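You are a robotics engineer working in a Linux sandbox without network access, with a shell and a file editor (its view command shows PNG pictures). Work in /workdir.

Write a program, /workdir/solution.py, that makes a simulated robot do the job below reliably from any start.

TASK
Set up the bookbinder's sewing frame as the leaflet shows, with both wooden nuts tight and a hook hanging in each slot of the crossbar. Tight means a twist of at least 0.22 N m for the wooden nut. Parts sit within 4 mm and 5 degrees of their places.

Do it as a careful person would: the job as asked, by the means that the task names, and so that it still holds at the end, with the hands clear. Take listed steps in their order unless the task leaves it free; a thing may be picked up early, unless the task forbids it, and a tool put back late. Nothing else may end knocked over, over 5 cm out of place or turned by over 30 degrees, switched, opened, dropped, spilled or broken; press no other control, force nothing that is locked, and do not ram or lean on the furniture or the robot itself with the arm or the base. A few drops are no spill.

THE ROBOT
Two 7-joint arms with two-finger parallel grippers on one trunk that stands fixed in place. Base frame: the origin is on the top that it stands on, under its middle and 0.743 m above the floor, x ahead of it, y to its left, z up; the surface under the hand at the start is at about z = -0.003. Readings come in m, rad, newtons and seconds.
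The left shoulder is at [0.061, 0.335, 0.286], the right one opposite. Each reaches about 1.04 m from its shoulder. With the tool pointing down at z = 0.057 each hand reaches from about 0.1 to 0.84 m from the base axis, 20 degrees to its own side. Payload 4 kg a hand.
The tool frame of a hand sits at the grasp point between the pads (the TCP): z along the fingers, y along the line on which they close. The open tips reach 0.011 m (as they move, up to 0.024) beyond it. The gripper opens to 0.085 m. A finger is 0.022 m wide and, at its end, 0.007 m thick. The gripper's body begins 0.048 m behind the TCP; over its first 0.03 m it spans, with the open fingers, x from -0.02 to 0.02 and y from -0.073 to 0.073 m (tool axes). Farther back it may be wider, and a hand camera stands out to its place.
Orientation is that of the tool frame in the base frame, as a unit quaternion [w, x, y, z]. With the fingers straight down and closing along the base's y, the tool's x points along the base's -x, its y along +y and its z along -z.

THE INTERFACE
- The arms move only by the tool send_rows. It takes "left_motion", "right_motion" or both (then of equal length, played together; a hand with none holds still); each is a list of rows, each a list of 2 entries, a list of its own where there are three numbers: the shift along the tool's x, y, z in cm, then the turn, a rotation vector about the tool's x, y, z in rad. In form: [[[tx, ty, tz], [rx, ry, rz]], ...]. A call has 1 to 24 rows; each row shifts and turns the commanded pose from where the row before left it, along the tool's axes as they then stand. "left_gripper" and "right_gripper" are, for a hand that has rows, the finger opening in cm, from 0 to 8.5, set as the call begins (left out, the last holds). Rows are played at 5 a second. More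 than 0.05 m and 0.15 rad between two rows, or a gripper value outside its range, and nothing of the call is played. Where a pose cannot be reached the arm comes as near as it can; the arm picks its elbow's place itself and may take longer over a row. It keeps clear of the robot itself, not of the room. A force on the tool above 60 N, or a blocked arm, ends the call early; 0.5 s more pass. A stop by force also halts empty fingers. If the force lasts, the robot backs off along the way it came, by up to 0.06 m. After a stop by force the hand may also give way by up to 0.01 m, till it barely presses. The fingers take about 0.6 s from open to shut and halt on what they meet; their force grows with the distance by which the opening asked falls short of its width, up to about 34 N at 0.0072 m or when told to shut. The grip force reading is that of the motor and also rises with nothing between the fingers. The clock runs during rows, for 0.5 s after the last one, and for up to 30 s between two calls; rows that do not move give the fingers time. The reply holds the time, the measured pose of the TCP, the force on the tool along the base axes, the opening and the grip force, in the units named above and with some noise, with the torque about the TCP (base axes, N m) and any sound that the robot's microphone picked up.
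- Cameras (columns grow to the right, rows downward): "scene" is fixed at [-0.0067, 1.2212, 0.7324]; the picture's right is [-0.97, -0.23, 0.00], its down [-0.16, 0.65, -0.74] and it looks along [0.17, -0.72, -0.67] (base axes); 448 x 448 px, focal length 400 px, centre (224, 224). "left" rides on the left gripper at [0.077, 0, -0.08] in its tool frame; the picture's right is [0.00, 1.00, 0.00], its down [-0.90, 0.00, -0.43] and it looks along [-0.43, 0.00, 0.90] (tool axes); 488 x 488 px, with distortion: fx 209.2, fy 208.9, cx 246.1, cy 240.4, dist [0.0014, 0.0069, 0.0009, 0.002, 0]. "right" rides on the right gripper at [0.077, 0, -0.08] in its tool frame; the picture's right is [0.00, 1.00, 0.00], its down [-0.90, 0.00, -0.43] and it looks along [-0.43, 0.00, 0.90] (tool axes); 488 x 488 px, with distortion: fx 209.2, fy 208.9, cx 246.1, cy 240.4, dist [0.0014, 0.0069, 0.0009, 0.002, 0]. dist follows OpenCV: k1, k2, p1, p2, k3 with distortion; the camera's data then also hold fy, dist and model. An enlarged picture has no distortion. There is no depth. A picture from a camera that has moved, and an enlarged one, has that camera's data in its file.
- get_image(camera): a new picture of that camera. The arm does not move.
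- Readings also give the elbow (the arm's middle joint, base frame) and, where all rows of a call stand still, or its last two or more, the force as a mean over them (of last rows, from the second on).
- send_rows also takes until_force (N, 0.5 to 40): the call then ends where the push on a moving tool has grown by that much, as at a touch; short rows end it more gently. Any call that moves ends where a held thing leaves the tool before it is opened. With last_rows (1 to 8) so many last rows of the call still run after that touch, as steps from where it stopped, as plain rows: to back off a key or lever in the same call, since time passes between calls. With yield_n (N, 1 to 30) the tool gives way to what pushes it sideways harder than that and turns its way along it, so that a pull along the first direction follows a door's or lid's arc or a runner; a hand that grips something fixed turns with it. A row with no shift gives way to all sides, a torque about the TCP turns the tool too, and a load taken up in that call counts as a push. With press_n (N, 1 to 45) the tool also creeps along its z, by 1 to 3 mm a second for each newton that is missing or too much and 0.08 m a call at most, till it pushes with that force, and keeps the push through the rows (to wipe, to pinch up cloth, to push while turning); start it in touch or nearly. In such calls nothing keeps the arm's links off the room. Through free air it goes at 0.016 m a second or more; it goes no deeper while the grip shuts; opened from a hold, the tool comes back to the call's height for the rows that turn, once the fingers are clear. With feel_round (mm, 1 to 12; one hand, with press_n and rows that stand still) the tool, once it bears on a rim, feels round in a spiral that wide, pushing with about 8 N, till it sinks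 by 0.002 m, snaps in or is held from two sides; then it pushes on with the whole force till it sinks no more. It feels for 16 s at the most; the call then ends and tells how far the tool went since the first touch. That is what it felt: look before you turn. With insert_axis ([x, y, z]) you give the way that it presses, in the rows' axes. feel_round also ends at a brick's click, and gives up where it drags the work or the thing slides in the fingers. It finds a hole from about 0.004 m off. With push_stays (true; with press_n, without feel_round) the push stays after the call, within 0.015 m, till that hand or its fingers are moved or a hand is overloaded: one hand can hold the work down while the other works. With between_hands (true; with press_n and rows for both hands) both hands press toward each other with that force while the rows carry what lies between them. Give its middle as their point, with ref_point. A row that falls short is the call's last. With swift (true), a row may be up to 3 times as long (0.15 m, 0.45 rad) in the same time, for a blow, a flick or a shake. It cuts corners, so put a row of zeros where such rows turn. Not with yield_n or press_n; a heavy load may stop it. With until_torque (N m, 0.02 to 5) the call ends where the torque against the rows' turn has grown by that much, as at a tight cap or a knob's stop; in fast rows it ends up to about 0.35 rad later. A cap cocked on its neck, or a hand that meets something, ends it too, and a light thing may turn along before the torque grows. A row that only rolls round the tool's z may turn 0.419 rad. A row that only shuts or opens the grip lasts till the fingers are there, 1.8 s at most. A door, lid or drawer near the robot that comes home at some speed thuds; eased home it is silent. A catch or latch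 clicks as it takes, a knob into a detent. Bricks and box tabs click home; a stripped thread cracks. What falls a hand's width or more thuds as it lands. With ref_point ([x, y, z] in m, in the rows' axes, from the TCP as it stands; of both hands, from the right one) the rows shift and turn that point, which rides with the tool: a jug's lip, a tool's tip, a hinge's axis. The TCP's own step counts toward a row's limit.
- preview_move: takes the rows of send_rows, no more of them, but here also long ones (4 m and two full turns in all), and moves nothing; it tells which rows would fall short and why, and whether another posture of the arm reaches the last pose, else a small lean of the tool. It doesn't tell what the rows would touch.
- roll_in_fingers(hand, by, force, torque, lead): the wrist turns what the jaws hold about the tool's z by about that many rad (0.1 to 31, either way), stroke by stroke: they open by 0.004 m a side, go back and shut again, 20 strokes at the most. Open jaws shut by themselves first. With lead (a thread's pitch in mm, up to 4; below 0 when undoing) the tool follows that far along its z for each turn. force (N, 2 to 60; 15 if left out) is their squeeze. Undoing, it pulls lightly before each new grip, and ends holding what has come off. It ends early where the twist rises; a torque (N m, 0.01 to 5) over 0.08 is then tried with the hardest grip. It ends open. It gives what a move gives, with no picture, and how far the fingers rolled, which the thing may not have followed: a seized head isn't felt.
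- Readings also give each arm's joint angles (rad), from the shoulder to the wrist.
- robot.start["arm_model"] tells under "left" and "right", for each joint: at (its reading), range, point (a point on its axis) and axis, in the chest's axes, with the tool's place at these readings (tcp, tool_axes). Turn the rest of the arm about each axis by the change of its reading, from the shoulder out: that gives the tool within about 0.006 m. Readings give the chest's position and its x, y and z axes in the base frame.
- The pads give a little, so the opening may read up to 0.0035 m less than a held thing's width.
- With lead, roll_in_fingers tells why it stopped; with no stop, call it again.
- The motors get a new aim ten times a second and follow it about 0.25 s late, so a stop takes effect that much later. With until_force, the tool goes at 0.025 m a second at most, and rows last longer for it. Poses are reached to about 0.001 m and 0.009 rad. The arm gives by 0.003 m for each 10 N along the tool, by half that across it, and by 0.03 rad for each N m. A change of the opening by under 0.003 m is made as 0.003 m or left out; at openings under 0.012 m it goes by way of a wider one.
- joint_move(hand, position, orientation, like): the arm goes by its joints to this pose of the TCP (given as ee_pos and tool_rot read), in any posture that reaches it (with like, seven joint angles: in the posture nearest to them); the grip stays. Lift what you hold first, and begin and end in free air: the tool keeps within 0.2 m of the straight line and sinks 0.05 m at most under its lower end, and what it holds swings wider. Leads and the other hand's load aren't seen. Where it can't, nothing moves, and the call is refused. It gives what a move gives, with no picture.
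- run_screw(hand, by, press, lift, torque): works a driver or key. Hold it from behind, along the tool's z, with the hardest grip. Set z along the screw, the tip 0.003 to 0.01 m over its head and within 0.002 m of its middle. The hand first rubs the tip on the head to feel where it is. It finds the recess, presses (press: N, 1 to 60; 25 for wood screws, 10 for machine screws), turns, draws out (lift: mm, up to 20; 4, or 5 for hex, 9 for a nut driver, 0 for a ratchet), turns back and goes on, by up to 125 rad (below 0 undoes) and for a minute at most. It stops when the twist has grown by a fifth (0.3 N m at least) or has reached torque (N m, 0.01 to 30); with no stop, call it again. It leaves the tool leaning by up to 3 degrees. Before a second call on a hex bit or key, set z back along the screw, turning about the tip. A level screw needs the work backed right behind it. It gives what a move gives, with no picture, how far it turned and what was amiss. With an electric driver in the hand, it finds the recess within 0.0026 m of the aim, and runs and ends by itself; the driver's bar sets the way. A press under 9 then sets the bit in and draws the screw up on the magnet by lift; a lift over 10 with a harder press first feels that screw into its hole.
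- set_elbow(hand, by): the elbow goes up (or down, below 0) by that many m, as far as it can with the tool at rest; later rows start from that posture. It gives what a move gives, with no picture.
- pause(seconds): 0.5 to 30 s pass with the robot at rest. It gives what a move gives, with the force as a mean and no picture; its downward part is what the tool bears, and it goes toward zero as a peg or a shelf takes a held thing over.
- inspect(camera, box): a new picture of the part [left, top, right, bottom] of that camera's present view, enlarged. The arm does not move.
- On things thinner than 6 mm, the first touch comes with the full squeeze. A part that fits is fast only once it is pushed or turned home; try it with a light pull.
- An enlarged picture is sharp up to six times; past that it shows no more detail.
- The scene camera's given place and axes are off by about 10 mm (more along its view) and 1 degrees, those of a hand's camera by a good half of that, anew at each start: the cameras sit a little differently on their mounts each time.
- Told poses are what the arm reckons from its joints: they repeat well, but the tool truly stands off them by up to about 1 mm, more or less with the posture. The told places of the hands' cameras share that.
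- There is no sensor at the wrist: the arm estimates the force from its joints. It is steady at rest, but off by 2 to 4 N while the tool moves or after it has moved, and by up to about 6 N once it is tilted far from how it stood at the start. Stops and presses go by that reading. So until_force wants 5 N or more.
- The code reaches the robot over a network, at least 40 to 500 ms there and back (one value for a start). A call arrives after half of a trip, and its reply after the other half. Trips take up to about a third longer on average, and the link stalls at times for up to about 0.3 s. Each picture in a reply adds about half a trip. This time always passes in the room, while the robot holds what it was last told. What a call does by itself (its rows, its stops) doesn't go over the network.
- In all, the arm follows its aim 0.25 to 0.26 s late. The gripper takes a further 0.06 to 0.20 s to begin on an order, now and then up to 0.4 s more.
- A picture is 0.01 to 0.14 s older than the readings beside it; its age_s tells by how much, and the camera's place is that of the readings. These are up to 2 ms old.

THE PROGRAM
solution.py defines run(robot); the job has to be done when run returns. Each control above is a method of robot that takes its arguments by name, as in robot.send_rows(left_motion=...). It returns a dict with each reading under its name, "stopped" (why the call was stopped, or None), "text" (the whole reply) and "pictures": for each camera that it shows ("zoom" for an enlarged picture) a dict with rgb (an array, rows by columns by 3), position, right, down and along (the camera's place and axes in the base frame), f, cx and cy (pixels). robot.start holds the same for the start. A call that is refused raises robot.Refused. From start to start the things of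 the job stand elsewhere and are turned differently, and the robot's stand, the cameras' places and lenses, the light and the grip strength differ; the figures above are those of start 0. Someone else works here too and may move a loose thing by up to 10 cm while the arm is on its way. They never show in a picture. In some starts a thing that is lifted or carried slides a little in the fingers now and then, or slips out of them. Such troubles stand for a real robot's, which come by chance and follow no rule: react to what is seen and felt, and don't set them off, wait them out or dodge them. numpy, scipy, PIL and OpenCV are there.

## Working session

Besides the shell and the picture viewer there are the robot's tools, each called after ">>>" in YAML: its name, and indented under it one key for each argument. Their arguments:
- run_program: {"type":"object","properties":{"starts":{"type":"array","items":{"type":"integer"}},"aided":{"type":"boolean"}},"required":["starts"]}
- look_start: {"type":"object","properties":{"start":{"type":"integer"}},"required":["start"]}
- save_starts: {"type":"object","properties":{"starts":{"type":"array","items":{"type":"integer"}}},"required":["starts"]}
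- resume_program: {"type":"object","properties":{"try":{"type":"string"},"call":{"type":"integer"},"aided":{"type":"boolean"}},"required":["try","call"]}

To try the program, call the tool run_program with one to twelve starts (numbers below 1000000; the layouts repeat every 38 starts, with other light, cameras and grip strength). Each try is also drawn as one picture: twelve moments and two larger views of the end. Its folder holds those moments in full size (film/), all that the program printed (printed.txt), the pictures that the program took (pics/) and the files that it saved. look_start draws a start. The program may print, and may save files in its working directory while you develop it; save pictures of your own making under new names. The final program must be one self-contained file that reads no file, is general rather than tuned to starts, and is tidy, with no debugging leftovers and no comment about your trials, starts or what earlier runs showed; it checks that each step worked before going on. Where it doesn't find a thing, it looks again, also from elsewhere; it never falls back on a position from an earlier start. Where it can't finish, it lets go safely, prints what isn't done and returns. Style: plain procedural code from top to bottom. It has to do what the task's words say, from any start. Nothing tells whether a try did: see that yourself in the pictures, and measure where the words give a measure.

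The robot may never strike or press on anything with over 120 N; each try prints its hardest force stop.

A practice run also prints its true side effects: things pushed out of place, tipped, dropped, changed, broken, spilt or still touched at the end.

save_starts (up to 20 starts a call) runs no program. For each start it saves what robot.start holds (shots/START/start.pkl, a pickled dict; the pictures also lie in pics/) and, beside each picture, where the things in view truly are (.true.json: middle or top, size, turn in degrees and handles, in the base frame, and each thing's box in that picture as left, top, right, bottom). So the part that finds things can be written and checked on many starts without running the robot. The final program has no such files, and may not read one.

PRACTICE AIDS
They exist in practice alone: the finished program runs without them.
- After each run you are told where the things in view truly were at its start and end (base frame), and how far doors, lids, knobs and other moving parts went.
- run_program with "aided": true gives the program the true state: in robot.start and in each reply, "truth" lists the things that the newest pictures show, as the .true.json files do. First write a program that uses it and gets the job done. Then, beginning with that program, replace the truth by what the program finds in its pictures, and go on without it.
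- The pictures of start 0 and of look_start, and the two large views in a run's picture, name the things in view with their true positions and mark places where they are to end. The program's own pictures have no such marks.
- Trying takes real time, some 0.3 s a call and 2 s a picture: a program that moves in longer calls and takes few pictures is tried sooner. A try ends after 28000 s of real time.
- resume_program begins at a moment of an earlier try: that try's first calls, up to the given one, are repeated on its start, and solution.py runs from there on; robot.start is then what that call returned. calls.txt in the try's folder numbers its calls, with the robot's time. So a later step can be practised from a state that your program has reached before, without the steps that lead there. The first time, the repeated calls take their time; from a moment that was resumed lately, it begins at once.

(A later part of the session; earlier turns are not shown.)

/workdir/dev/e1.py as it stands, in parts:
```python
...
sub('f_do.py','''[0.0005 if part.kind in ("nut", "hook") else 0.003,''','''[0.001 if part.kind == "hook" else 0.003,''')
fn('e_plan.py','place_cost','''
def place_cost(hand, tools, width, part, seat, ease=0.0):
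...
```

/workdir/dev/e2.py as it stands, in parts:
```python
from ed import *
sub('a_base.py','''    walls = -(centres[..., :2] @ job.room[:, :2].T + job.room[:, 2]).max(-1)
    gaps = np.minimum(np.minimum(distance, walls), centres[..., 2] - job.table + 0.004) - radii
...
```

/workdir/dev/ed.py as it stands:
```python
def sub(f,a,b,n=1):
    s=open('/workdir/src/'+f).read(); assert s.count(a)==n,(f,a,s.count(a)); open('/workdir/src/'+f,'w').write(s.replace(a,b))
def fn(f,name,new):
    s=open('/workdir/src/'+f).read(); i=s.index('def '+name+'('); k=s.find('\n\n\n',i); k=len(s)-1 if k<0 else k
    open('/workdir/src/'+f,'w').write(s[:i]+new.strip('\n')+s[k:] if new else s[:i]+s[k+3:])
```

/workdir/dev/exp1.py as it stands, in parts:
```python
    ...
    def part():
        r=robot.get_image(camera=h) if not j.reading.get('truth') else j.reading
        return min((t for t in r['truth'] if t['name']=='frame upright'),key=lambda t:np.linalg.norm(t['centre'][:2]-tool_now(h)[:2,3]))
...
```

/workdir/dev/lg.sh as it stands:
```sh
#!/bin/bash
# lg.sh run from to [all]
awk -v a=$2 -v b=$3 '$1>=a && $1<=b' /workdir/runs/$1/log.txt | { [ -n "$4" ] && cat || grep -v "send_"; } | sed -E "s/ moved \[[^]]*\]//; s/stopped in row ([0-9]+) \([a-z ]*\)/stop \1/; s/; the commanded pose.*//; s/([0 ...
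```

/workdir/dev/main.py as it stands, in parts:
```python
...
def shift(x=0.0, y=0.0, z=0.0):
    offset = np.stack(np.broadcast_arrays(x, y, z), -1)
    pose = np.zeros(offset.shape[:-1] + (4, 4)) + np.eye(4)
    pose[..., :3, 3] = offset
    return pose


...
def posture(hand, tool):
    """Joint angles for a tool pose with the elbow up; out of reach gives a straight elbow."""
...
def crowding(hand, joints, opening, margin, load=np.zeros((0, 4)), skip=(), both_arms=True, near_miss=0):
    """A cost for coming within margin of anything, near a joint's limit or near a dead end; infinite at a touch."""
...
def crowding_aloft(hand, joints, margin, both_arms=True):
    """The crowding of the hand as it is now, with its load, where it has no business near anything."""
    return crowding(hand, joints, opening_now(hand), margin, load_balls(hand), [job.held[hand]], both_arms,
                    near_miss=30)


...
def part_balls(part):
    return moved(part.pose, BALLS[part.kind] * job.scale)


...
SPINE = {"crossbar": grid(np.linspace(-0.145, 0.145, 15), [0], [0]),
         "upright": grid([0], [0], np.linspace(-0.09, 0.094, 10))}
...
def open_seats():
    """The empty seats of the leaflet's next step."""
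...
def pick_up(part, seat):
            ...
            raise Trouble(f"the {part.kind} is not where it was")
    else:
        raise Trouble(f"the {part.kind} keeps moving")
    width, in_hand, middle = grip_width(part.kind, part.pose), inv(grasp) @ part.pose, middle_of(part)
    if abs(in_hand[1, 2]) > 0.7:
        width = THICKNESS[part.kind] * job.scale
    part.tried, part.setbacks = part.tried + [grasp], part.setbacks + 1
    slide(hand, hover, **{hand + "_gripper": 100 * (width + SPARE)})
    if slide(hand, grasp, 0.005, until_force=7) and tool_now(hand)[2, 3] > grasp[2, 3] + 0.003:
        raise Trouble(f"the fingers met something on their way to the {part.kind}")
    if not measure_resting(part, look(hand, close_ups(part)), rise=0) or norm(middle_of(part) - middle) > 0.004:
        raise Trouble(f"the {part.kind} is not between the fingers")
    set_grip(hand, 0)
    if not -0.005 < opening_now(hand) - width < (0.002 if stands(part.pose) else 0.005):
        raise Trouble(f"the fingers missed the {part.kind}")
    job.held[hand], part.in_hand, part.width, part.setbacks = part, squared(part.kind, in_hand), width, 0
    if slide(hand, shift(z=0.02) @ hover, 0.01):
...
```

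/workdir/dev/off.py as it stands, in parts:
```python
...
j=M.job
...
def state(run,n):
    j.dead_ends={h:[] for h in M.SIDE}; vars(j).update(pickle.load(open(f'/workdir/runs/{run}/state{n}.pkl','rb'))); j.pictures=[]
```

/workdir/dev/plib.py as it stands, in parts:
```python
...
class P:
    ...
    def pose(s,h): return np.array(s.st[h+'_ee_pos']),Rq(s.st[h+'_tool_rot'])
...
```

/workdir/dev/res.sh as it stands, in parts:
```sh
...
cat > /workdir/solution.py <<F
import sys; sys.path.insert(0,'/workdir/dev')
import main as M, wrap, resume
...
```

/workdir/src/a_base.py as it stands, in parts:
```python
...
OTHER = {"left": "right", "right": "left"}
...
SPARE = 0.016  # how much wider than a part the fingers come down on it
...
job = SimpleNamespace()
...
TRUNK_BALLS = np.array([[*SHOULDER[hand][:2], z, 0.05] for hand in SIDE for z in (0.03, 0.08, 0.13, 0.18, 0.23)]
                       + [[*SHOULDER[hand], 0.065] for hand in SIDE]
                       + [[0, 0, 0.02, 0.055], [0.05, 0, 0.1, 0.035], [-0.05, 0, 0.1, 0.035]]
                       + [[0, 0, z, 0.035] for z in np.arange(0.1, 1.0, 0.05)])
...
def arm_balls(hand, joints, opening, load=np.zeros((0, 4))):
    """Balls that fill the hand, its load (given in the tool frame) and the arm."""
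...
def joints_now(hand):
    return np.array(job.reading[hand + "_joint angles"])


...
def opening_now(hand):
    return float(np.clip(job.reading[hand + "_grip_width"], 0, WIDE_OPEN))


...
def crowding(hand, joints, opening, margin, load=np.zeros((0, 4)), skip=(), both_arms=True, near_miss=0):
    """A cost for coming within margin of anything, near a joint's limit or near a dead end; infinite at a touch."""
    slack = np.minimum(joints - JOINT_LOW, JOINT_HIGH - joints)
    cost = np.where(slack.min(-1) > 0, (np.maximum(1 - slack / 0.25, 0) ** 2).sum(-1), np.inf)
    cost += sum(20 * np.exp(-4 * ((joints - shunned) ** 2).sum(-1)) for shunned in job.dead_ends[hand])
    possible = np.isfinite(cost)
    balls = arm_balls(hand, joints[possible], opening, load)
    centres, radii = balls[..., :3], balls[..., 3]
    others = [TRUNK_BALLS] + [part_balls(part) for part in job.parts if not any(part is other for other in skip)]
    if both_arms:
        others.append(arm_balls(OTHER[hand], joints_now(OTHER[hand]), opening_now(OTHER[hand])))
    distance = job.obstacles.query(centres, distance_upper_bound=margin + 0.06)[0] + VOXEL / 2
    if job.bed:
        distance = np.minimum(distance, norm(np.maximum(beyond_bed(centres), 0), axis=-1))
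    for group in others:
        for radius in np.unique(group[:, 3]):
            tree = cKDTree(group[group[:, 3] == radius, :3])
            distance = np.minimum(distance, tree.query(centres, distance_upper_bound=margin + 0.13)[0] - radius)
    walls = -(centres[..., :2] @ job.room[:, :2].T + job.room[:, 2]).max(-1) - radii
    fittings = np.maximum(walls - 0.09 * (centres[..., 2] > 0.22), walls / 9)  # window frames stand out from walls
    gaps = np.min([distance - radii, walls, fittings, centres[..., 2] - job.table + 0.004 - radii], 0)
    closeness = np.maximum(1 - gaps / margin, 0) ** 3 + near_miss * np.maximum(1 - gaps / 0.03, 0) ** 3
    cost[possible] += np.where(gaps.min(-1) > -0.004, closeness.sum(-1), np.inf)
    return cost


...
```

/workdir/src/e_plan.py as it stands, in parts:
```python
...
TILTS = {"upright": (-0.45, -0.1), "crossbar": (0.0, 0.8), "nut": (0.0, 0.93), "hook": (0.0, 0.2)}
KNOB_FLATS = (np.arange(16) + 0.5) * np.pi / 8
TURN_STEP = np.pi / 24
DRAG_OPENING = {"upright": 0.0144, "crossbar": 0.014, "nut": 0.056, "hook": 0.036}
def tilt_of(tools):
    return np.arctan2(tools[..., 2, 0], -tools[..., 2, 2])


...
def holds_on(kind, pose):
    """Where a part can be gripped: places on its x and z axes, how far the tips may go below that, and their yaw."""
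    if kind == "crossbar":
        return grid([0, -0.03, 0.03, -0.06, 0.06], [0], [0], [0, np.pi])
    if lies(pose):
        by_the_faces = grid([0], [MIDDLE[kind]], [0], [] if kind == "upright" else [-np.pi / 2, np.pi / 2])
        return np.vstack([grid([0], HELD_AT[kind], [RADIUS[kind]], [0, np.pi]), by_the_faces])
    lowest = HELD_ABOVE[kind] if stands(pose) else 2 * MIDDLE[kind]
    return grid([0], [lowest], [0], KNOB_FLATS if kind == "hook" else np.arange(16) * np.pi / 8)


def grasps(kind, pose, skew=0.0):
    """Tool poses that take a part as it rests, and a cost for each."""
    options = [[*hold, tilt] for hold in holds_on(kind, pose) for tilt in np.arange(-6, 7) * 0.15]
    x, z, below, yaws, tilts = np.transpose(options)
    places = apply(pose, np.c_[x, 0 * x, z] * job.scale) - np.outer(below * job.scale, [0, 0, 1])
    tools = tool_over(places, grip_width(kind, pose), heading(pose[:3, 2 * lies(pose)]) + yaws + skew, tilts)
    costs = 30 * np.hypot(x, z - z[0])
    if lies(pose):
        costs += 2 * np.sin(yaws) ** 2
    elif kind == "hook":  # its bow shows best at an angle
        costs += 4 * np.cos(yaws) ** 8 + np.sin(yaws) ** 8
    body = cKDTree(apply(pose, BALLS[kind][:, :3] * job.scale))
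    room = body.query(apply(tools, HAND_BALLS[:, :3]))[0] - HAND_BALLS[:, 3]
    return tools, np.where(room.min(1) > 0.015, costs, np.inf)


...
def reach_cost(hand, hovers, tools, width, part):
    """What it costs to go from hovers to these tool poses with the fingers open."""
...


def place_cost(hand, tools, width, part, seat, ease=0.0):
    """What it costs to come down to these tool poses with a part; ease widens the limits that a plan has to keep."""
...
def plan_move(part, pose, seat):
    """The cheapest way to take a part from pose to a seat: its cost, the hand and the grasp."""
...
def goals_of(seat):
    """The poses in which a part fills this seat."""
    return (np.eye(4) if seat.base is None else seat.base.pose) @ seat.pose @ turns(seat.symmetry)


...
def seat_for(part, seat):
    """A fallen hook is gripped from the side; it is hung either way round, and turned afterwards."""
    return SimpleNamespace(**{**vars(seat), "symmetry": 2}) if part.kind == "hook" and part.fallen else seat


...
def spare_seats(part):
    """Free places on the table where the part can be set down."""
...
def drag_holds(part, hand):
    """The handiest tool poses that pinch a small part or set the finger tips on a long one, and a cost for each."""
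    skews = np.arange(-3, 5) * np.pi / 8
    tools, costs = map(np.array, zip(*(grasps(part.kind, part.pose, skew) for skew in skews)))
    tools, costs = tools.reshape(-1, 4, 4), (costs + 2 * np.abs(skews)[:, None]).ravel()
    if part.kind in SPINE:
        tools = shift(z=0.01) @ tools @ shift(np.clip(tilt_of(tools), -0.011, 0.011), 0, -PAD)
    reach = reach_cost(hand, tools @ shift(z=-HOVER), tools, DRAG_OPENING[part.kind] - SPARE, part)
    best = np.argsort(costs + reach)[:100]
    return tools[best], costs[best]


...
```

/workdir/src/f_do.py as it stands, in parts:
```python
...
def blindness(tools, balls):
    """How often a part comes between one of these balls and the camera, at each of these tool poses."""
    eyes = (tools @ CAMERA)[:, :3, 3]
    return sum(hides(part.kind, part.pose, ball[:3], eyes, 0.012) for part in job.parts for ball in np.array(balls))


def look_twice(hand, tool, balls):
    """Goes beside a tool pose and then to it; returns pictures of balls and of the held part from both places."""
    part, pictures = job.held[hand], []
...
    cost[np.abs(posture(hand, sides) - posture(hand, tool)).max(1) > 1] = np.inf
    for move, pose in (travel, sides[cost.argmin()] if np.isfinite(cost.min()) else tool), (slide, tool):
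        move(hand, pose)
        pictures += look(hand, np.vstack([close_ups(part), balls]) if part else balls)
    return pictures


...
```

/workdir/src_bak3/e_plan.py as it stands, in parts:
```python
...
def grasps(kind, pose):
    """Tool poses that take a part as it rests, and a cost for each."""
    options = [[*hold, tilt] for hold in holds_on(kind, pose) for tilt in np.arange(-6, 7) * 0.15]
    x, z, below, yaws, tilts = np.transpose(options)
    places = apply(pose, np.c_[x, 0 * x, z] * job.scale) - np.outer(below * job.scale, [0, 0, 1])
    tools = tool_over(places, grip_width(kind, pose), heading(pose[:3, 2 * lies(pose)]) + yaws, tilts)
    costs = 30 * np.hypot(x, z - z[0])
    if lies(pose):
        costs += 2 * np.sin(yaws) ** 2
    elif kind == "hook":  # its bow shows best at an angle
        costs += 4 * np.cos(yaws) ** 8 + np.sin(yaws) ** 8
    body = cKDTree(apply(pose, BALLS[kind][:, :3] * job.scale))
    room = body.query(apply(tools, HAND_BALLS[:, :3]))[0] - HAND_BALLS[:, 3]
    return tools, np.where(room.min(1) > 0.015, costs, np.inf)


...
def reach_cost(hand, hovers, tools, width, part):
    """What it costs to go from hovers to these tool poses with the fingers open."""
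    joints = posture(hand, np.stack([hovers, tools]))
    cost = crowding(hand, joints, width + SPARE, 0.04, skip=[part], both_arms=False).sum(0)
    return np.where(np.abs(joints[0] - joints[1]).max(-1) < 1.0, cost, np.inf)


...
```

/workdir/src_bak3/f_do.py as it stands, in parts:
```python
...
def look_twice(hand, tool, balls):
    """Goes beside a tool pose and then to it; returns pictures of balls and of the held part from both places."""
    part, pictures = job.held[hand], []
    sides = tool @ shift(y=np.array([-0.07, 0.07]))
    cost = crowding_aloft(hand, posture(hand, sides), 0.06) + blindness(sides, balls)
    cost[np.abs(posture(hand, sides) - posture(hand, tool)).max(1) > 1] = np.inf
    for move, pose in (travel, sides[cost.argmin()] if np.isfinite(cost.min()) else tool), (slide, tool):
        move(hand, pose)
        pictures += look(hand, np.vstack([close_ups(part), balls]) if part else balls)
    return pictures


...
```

View /tmp/a.png

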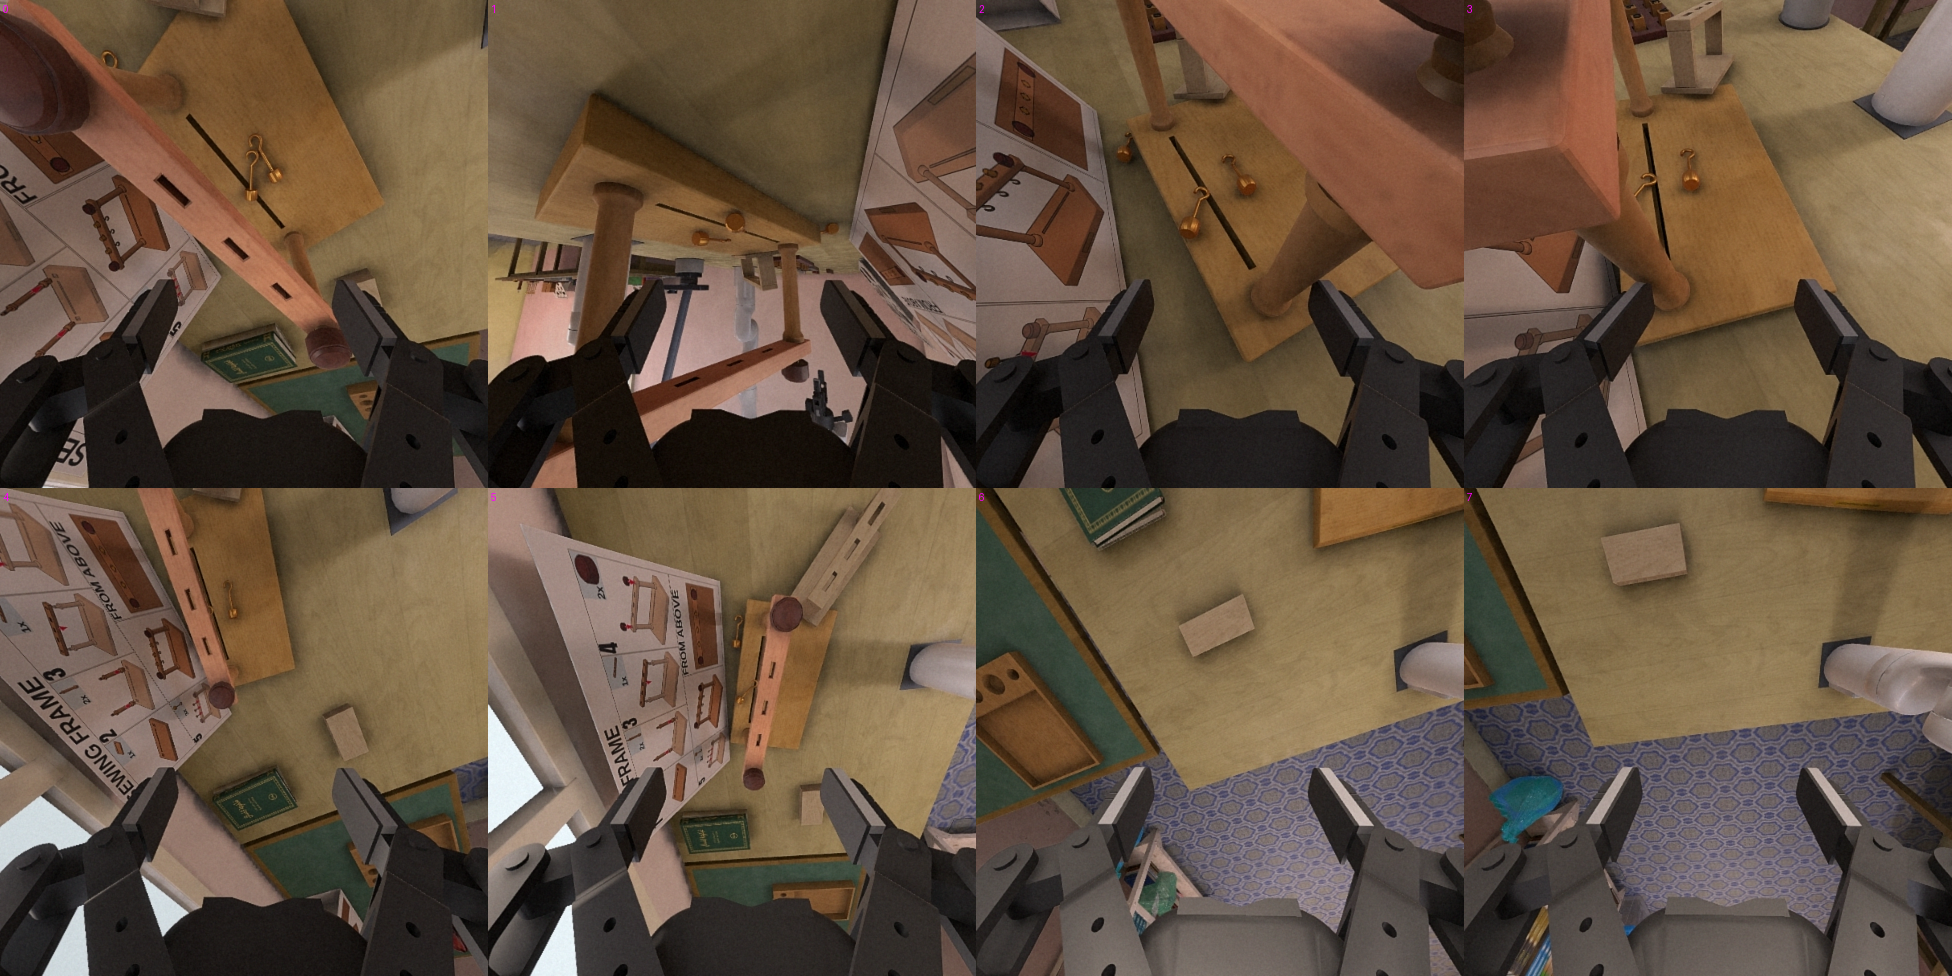

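```bash
cd /workdir/dev && cat > /tmp/e.py <<'E'
import sys; sys.path.insert(0,'/workdir/dev')
from ed import *
sub('f_do.py','''    sides = tool @ shift(y=np.array([-0.07, 0.07]))
    cost = crowding_aloft(hand, posture(hand, sides), 0.06) + blindness(sides, balls)
''','''    steps = tool @ shift(y=np.outer(np.linspace(0.2, 1, 5), [-0.07, 0.07]))
    sides = steps[-1]
    cost = crowding_aloft(hand, posture(hand, steps), 0.06).mean(0) + blindness(sides, balls)
''')
sub('e_plan.py','''    joints = posture(hand, np.stack([hovers, tools]))
    cost = crowding(hand, joints, width + SPARE, 0.04, skip=[part], both_arms=False).sum(0)
    return np.where(np.abs(joints[0] - joints[1]).max(-1) < 1.0, cost, np.inf)
''','''    joints = posture(hand, np.linspace(hovers, tools, 4))
    cost = 2 * crowding(hand, joints, width + SPARE, 0.04, skip=[part], both_arms=False).mean(0)
    return np.where(np.abs(joints[0] - joints[-1]).max(-1) < 1.0, cost, np.inf)
''')
E
python /tmp/e.py; python t15.py 051_start207:2:crossbar:524.6 051_start208:9:hook:2382 051_start208:9:hook:2119  051_start206:8:nut:1514
```

```text
051_start207 crossbar scale 1.07 in bed [[0.0, 0.0, 1.0], [0.002, 0.069, -0.036]]
  left grasps 0 inf holds 100 1.4
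  right grasps 0 inf holds 100 1.4
  spare None
  drag (2.4550096744575844, 'left') tilt 0.45 way in bed [0.0001 0.06   0.    ] tool y in bed [0.0011 1.     0.    ] 35 s
051_start208 hook scale 0.93 in bed [[-0.73, 0.672, 0.123], [-0.013, -0.003, 0.007]]
  left grasps 0 inf holds 3 4.8
  right grasps 0 inf holds 1 6.7
  spare None
  drag (10.10971921753755, 'right') tilt -0.75 way in bed [-0.0138 -0.0376  0.    ] tool y in bed [-0.9074 -0.4203  0.    ] 16 s
051_start208 hook scale 0.93 in bed [[-0.985, 0.101, 0.137], [-0.013, -0.04, 0.011]]
  left grasps 0 inf holds 8 3.2
  right grasps 2 3.2 holds 29 2.5
  spare [[-0.4, 0.92, 0.0], [0.21, 0.28, 0.01]]
  drag (4.910657465271233, 'right') tilt -0.45 way in bed [ 0.0252 -0.031   0.    ] tool y in bed [-0.9947  0.1023  0.    ] 16 s
051_start206 nut scale 0.93 in bed [[0.0, 0.0, -1.0], [0.109, 0.069, -0.009]]
  left grasps 14 1.1 holds 100 1.1
  right grasps 10 1.1 holds 80 1.1
  spare [[0.0, -0.0, -1.0], [0.42, 0.04, 0.02]]
  drag (2.173103925641088, 'left') tilt -0.30 way in bed [-0.037   0.0152  0.    ] tool y in bed [1.     0.0019 0.    ] 42 s
```

```bash
cd /workdir/dev && cat > /tmp/e.py <<'E'
import sys; sys.path.insert(0,'/workdir/dev')
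from ed import *
sub('e_plan.py','''    cost = 2 * crowding(hand, joints, width + SPARE, 0.04, skip=[part], both_arms=False).mean(0)
    return np.where(np.abs(joints[0] - joints[-1]).max(-1) < 1.0, cost, np.inf)
''','''    costs = crowding(hand, joints, width + SPARE, 0.04, skip=[part], both_arms=False)
    return np.where(np.abs(joints[0] - joints[-1]).max(-1) < 1.0, costs[:-1].max(0) + costs[-1], np.inf)
''')
sub('a_base.py','''    others = [TRUNK_BALLS] + [part_balls(part) for part in job.parts if not any(part is other for other in skip)]
    if both_arms:
        others.append(arm_balls(OTHER[hand], joints_now(OTHER[hand]), opening_now(OTHER[hand])))
''','''    others = np.vstack([TRUNK_BALLS] + [part_balls(part) for part in job.parts if id(part) not in map(id, skip)])
    if both_arms:
        others = np.vstack([others, arm_balls(OTHER[hand], joints_now(OTHER[hand]), opening_now(OTHER[hand]))])
''')
sub('a_base.py','''    for group in others:
        for radius in np.unique(group[:, 3]):
            tree = cKDTree(group[group[:, 3] == radius, :3])
            distance = np.minimum(distance, tree.query(centres, distance_upper_bound=margin + 0.13)[0] - radius)
''','''    for radius in np.unique(others[:, 3]):
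        tree = cKDTree(others[others[:, 3] == radius, :3])
        distance = np.minimum(distance, tree.query(centres, distance_upper_bound=margin + 0.06 + radius)[0] - radius)
''')
E
python /tmp/e.py; python t15.py 051_start208:9:hook:2382  051_start206:8:nut:1514
```

```text
051_start208 hook scale 0.93 in bed [[-0.73, 0.672, 0.123], [-0.013, -0.003, 0.007]]
  left grasps 0 inf holds 3 7.0
  right grasps 0 inf holds 1 8.7
  spare None
  drag (14.629979462917653, 'right') tilt -0.75 way in bed [-0.0138 -0.0376  0.    ] tool y in bed [-0.9074 -0.4203  0.    ] 14 s
051_start206 nut scale 0.93 in bed [[0.0, 0.0, -1.0], [0.109, 0.069, -0.009]]
  left grasps 14 1.9 holds 100 1.8
  right grasps 10 2.1 holds 80 2.0
  spare [[0.0, -0.0, -1.0], [0.42, 0.04, 0.02]]
  drag (3.591728217435115, 'left') tilt 0.60 way in bed [-0.06   -0.0001  0.    ] tool y in bed [-1.     -0.0019  0.    ] 35 s
```

>>> resume_program:
  try: "051_start208"
  call: 927
  aided: true

```text
start 208: the program ran to its end; ended at 4010 s after 752 calls; force stops 0; side effects: none; picture: runs/057_start208/film.png
truly, at the start (base frame, m): sewing frame bed middle [0.361, 0.371, 0.015], turned -77.0 degrees; frame upright middle [0.432, 0.715, 0.098], turned -166.0 degrees; frame upright middle [0.131, 0.703, 0.098], turned 75.0 degrees; crossbar middle [0.436, 0.599, 0.008], turned 7.0 degrees; tape hook middle [0.195, 0.094, 0.052], turned -87.0 degrees; tape hook middle [0.198, 0.042, 0.052], turned -87.0 degrees; tape hook middle [0.201, -0.009, 0.052], turned -87.0 degrees; wooden nut middle [0.148, 0.429, 0.01], turned -64.0 degrees; wooden nut middle [0.089, 0.617, 0.01], turned 7.0 degrees; letter o type middle [0.348, -0.093, 0.018], turned -90.0 degrees; letter a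 type middle [0.292, -0.093, 0.018], turned -90.0 degrees; letter p type middle [0.348, -0.142, 0.018], turned -90.0 degrees; hook stand middle [0.198, 0.042, 0.034], turned -87.0 degrees; letter e type middle [0.292, -0.142, 0.018], turned -90.0 degrees; letter r type middle [0.348, -0.191, 0.018], turned -90.0 degrees; letter g type middle [0.293, -0.191, 0.018], turned -90.0 degrees
truly, at the end (base frame, m): sewing frame bed middle [0.36, 0.369, 0.015], turned -78.0 degrees; frame upright middle [0.431, 0.255, 0.105], turned -78.0 degrees; frame upright middle [0.379, 0.502, 0.105], turned 102.0 degrees; crossbar middle [0.406, 0.379, 0.18], turned -78.0 degrees; tape hook middle [0.516, -0.001, 0.007], turned -93.0 degrees; tape hook middle [0.551, 0.643, 0.005], turned 49.0 degrees; wooden nut middle [0.431, 0.255, 0.21], turned -96.0 degrees; wooden nut middle [0.379, 0.502, 0.21], turned 52.0 degrees; letter a type middle [0.292, -0.093, 0.018], turned -90.0 degrees; letter e type middle [0.292, -0.142, 0.018], turned -90.0 degrees; type case middle [0.32, -0.191, 0.005], turned -90.0 degrees; hook stand middle [0.321, 0.139, 0.053], turned 47.0 degrees; letter g type middle [0.293, -0.191, 0.018], turned -90.0 degrees; letter h type middle [0.293, -0.24, 0.018], turned -90.0 degrees; letter l type middle [0.293, -0.289, 0.018], turned -90.0 degrees; leaflet middle [0.625, 0.325, 0.131], turned -94.0 degrees
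Trouble: the fingers missed the hook
Trouble: the hook slipped out of the fingers
Trouble: the right arm finds no free way
Trouble: the hook is not where it was
Trouble: no hand gets at the hook
Trouble: the hook slipped out of the fingers
Trouble: the hook is not where it was put
Trouble: no hand gets at the hook
Trouble: the hook is not where it was
Trouble: the hook slipped out of the fingers
stopped by the wrapper
```

```bash
cd /workdir && dev/lg.sh 057_start208 2290 4100 a | grep -v "suspect\|look_at\|NUT\|: 8.5}\|> survey\|> plan_drag\|> seek\|: 3.[0-9]*}" | sed -E "s/ M \[[^]]*\]//; s/send_ //; s/'//g; s/(left|right)_gripper/g/; s/until_force/uf/" | cut -c1-135 | head -90
```

```text
2299.1 rest hook sup 0.82 at [488. 217. 2.] err [ 1.3 -0.5 -3.3] yaw -0.9 tilt 77.8/82
2299.1 > spare_seat hook hook
2299.1 > drag_out hook
2341.6 rest hook sup 0.74 at [392. 377. 35.] err [ 1.5 -0.1 -1. ] yaw 0.2 tilt 82.7/83
2341.6 < plan_drag 12.6 right tilt -43 way [ -57.9 -105.1]
2375.0 r {uf: 7} p [0.3969, 0.3928, 0.0728] F [0.2, -0.6, 0.3] w 0.0356 
2376.1 r {uf: 7} p [0.397, 0.3927, 0.0649] F [0.5, 0.4, -0.4] w 0.0356 
2377.5 r {g: 0} p [0.397, 0.3948, 0.0728] F [-2.2, -1.9, 5.8] w 0.0 
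2377.5 !! drag_out the fingers missed the hook state 0
2380.8 r {g: 1.6} p [0.3969, 0.3947, 0.0727] F [-0.9, -1.4, -0.8] w 0.016 
2384.1 > spare_seat hook hook
2384.1 > drag_out hook
2408.4 rest hook sup 0.74 at [385. 385. 35.] err [-5.6 8.1 -1.5] yaw -22.7 tilt 82.7/83
2408.4 < plan_drag 14.8 left tilt -43 way [ 12.5 119.3]
2435.9 l {uf: 7} p [0.4141, 0.4087, 0.064] F [2.3, -1.8, 0.1] w 0.0364 
2437.3 l {uf: 7} p [0.4144, 0.4089, 0.0564] F [1.4, -1.7, -0.4] w 0.0364 
2438.4 l {g: 0} p [0.4145, 0.409, 0.0565] F [1.4, -1.6, -0.3] w 0.0176 
2444.8 l {uf: 20} p [0.4268, 0.5227, 0.057] F [0.7, -10.7, 1.9] w 0.0184 
2456.4 rest hook sup 0.75 at [397. 495. 37.] err [ 6. 118.2 0.6] yaw -12.5 tilt 83.7/83
2456.4 > spare_seat hook hook
2456.4 > pick_up hook hook
2468.6 rest hook sup 0.83 at [397. 495. 36.] err [ 5.7 118.2 0.1] yaw -13.9 tilt 83.5/83
2475.7 l {uf: 7} p [0.4206, 0.5226, 0.0589] F [2.1, -1.2, 0.5] w 0.0344 
2476.9 rest hook sup 0.72 at [396. 495. 36.] err [ 4.8 117.9 0.3] yaw -9.8 tilt 84.3/83
2479.3 l {g: 0} p [0.4206, 0.5227, 0.0592] F [2.3, -1.5, 0.5] w 0.018 
2481.9 < pick_up left tilt -34
2481.9 > put_down left hook
2488.4 held hook sup 0.75 at [384. 601. 65.] err [ -6.6 223.5 29.3] yaw -2.8 tilt 88.5/83
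2499.1 l {uf: 6.5} p [0.4084, 0.6329, 0.0257] F [1.1, -0.2, 0.0] w 0.0176 stop 6: force
2500.0 < lower short 0.4
2512.0 rest hook sup 0.84 at [387. 598. 5.] err [ -4.2 221. -31.4] yaw -8.8 tilt 82.8/83
2512.0 > spare_seat hook hook
2512.0 > pick_up hook hook
2532.8 rest hook sup 0.72 at [389. 598. 4.] err [ -2. 221. -31.6] yaw -9.7 tilt 81.3/83
2541.1 l {uf: 7} p [0.3974, 0.6228, 0.0351] F [-1.9, -1.3, -0.6] w 0.03 
2542.3 rest hook sup 0.70 at [389. 598. 5.] err [ -1.9 221.5 -31.5] yaw -8.9 tilt 81.6/83
2544.9 l {g: 0} p [0.3974, 0.6226, 0.0351] F [-1.8, -0.5, 0.1] w 0.0144 
2547.4 < pick_up left tilt 43
2547.4 > put_down left hook
2565.9 held hook sup 0.83 at [480. 631. 64.] err [ 88.7 253.8 28.2] yaw -79.4 tilt 89.9/83
2576.5 l {uf: 6.5} p [0.4629, 0.6508, 0.034] F [0.9, -0.3, 0.2] w 0.0144 
2577.5 < lower short -3.0
2588.5 rest hook sup 0.67 at [485. 632. 5.] err [ 93.8 254.6 -31. ] yaw -74.5 tilt 87.5/83
2588.5 > spare_seat hook hook
2588.5 > pick_up hook hook
2605.9 rest hook sup 0.88 at [483. 631. 4.] err [ 92.5 253.6 -32.1] yaw -76.2 tilt 82.9/83
2613.2 l {uf: 7} p [0.4567, 0.6375, 0.0262] F [1.7, -0.8, 0.4] w 0.0344 
2614.4 rest hook sup 0.91 at [484. 630. 4.] err [ 92.7 253.4 -32.3] yaw -76.3 tilt 82.5/83
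2617.0 l {g: 0} p [0.4567, 0.6376, 0.0261] F [1.7, -0.7, 0.5] w 0.0176 
2619.5 < pick_up left tilt 9
2619.5 > put_down left hook
2637.3 held hook sup 0.84 at [482. 656. 66.] err [ 91.3 279.4 30. ] yaw 74.8 tilt 87.6/83
2648.1 l {uf: 6.5} p [0.5029, 0.6351, 0.0246] F [-0.1, 0.1, 1.2] w 0.0176 stop 6: force
2649.1 < lower short 0.1
2660.2 rest hook sup 0.77 at [480. 660. 4.] err [ 89.4 283.5 -31.6] yaw 73.7 tilt 84.1/83
2660.2 > spare_seat hook hook
2660.2 > pick_up hook hook
2674.0 rest hook sup 0.68 at [481. 660. 4.] err [ 90. 282.5 -31.9] yaw 74.1 tilt 82.4/83
2681.0 l {uf: 7} p [0.5004, 0.6407, 0.0263] F [-0.3, -1.4, -0.2] w 0.0348 
2682.2 rest hook sup 0.80 at [481. 659. 4.] err [ 90.3 282.3 -31.8] yaw 74.4 tilt 82.4/83
2684.8 l {g: 0} p [0.5003, 0.6406, 0.0264] F [-0.3, -1.5, 0.1] w 0.0176 
2687.6 l {} p [0.4925, 0.6479, 0.1159] F [-0.4, -0.4, -0.6] w 0.0 stop 9: the held thing left the tool
2687.6 !! pick_up the hook slipped out of the fingers state 1
2688.7 l {g: 1.6} p [0.4925, 0.648, 0.116] F [-0.4, -0.3, -0.6] w 0.016 
2774.6 rest hook sup 0.77 at [558. 625. 2.] err [ 1.7 -0.8 -2.5] yaw -0.7 tilt 81.2/82
2774.6 > spare_seat hook hook
2774.6 > pick_up hook hook
2799.8 !! pick_up the right arm finds no free way state 2
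2803.7 > spare_seat hook hook
2803.7 > pick_up hook hook
2822.1 rest hook sup 0.36 at [383. 364. 40.] err [ 8.9 -28.7 2.6] yaw -38.7 tilt 83.4/83
2822.1 !! pick_up the hook is not where it was state 3
2923.9 rest hook sup 0.35 at [411. 415. 170.] err [ 37.2 21.8 133. ] yaw 127.8 tilt 66.2/83
2961.1 rest hook sup 0.83 at [376. 393. 34.] err [ 1.9 0.2 -3. ] yaw -0.8 tilt 83.4/83
2961.1 > spare_seat hook hook
2961.1 > drag_out hook
2996.2 rest hook sup 0.77 at [488. 216. 2.] err [ 1.4 -0.7 -2.7] yaw -0.7 tilt 80.0/82
2996.2 < plan_drag inf left tilt -52 way [0. 0.]
2996.2 !! drag_out no hand gets at the hook state 4
3178.1 rest hook sup 0.79 at [487. 218. 3.] err [ 0.3 0.7 -1.6] yaw -1.3 tilt 76.2/82
3178.1 > spare_seat hook hook
3178.1 > pick_up hook hook
3212.2 rest hook sup 0.73 at [559. 624. 3.] err [ 3.2 -1.5 -1.7] yaw -0.3 tilt 80.8/82
3218.9 l {uf: 7} p [0.5802, 0.6098, 0.0282] F [-0.6, -1.0, 0.8] w 0.0348 
3220.1 rest hook sup 0.78 at [558. 624. 4.] err [ 2.2 -1.8 -1.2] yaw 1.2 tilt 82.5/82
3222.5 l {g: 0} p [0.5802, 0.6099, 0.028] F [-1.1, -1.4, 0.6] w 0.0176 
3224.7 l {} p [0.5651, 0.6207, 0.1053] F [-0.4, -1.3, 0.8] w 0.0 stop 9: the held thing left the tool
3224.7 !! pick_up the hook slipped out of the fingers state 5
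3226.0 l {g: 1.6} p [0.5652, 0.6209, 0.1057] F [-0.2, -0.9, 1.0] w 0.016 
3298.2 rest hook sup 0.78 at [552. 642. 4.] err [ 1.1 -0.6 -1.3] yaw -0.0 tilt 80.4/82
```

```bash
cd /workdir/dev && cat > /tmp/e.py <<'E'
import sys; sys.path.insert(0,'/workdir/dev')
from ed import *
sub('e_plan.py','''def grasps(kind, pose, skew=0.0):
    """Tool poses that take a part as it rests, and a cost for each."""
    options = [[*hold, tilt] for hold in holds_on(kind, pose) for tilt in np.arange(-6, 7) * 0.15]
    x, z, below, yaws, tilts = np.transpose(options)
''','''def grasps(kind, pose, holds=None):
    """Tool poses that take a part as it rests, and a cost for each."""
    holds = holds_on(kind, pose) if holds is None else holds
    x, z, below, yaws, tilts = np.transpose([[*hold, tilt] for hold in holds for tilt in np.arange(-6, 7) * 0.15])
''')
sub('e_plan.py',' + yaws + skew, tilts)',' + yaws, tilts)')
sub('e_plan.py','''    skews = np.arange(-3, 5) * np.pi / 8
    tools, costs = map(np.array, zip(*(grasps(part.kind, part.pose, skew) for skew in skews)))
    tools, costs = tools.reshape(-1, 4, 4), (costs + 2 * np.abs(skews)[:, None]).ravel()
''','''    places = holds_on(part.kind, part.pose)[:, :3]
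    places = np.unique(places, axis=0) if part.kind in SPINE else places[:1]
    tools, costs = grasps(part.kind, part.pose, [[*place, yaw] for place in places for yaw in ALL_ROUND])
''')
sub('e_plan.py','''KNOB_FLATS = (np.arange(16) + 0.5) * np.pi / 8
''','''ALL_ROUND = np.arange(16) * np.pi / 8
KNOB_FLATS = ALL_ROUND + np.pi / 16
''')
sub('e_plan.py','''else np.arange(16) * np.pi / 8)''','''else ALL_ROUND)''')
E
python /tmp/e.py; cat > /tmp/q.py <<'E'
import sys; sys.path.insert(0,'/workdir/dev')
from off import *
state('057_start208',2); part=[p for p in j.parts if p.kind=='hook'][-1]; print(part.pose[:3,3],part.fallen)
S=M.spare_seats(part); print(len(S))
for seat in M.open_seats():
    seat=M.seat_for(part,seat)
    picks,costs=M.grasps('hook',S[0].pose); holds=np.linalg.inv(S[0].pose)@picks
    for h in M.SIDE:
        c=M.place_cost(h,M.goals_of(seat)[:,None]@holds,.02,part,seat)+costs; g,k=np.nonzero(np.isfinite(c))
        print(' ',h,[(int(a),int(b),round(c[a,b],1),round(M.tilt_of(picks[b]),2),round(M.tilt_of(M.goals_of(seat)[a]@holds[b]),2)) for a,b in zip(g,k)])
    c=np.array([M.plan_move(part,s.pose,seat)[0] for s in S]); print(seat.pose[0,3],np.isfinite(c).sum(),np.sort(c)[:3])
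E
python /tmp/q.py
```

```text
[0.5724 0.6152 0.0053] True
120
  left []
  right []
-0.0589015723727926 0 [inf inf inf]
  left []
  right [(1, 11, 28.6, 0.75, -0.82)]
0.0 5 [30.105  30.1133 30.6917]
  left []
  right [(1, 11, 12.0, 0.75, -0.82), (1, 12, 16.7, 0.9, -0.67)]
0.0589015723727926 6 [13.4402 13.4485 14.0269]
```

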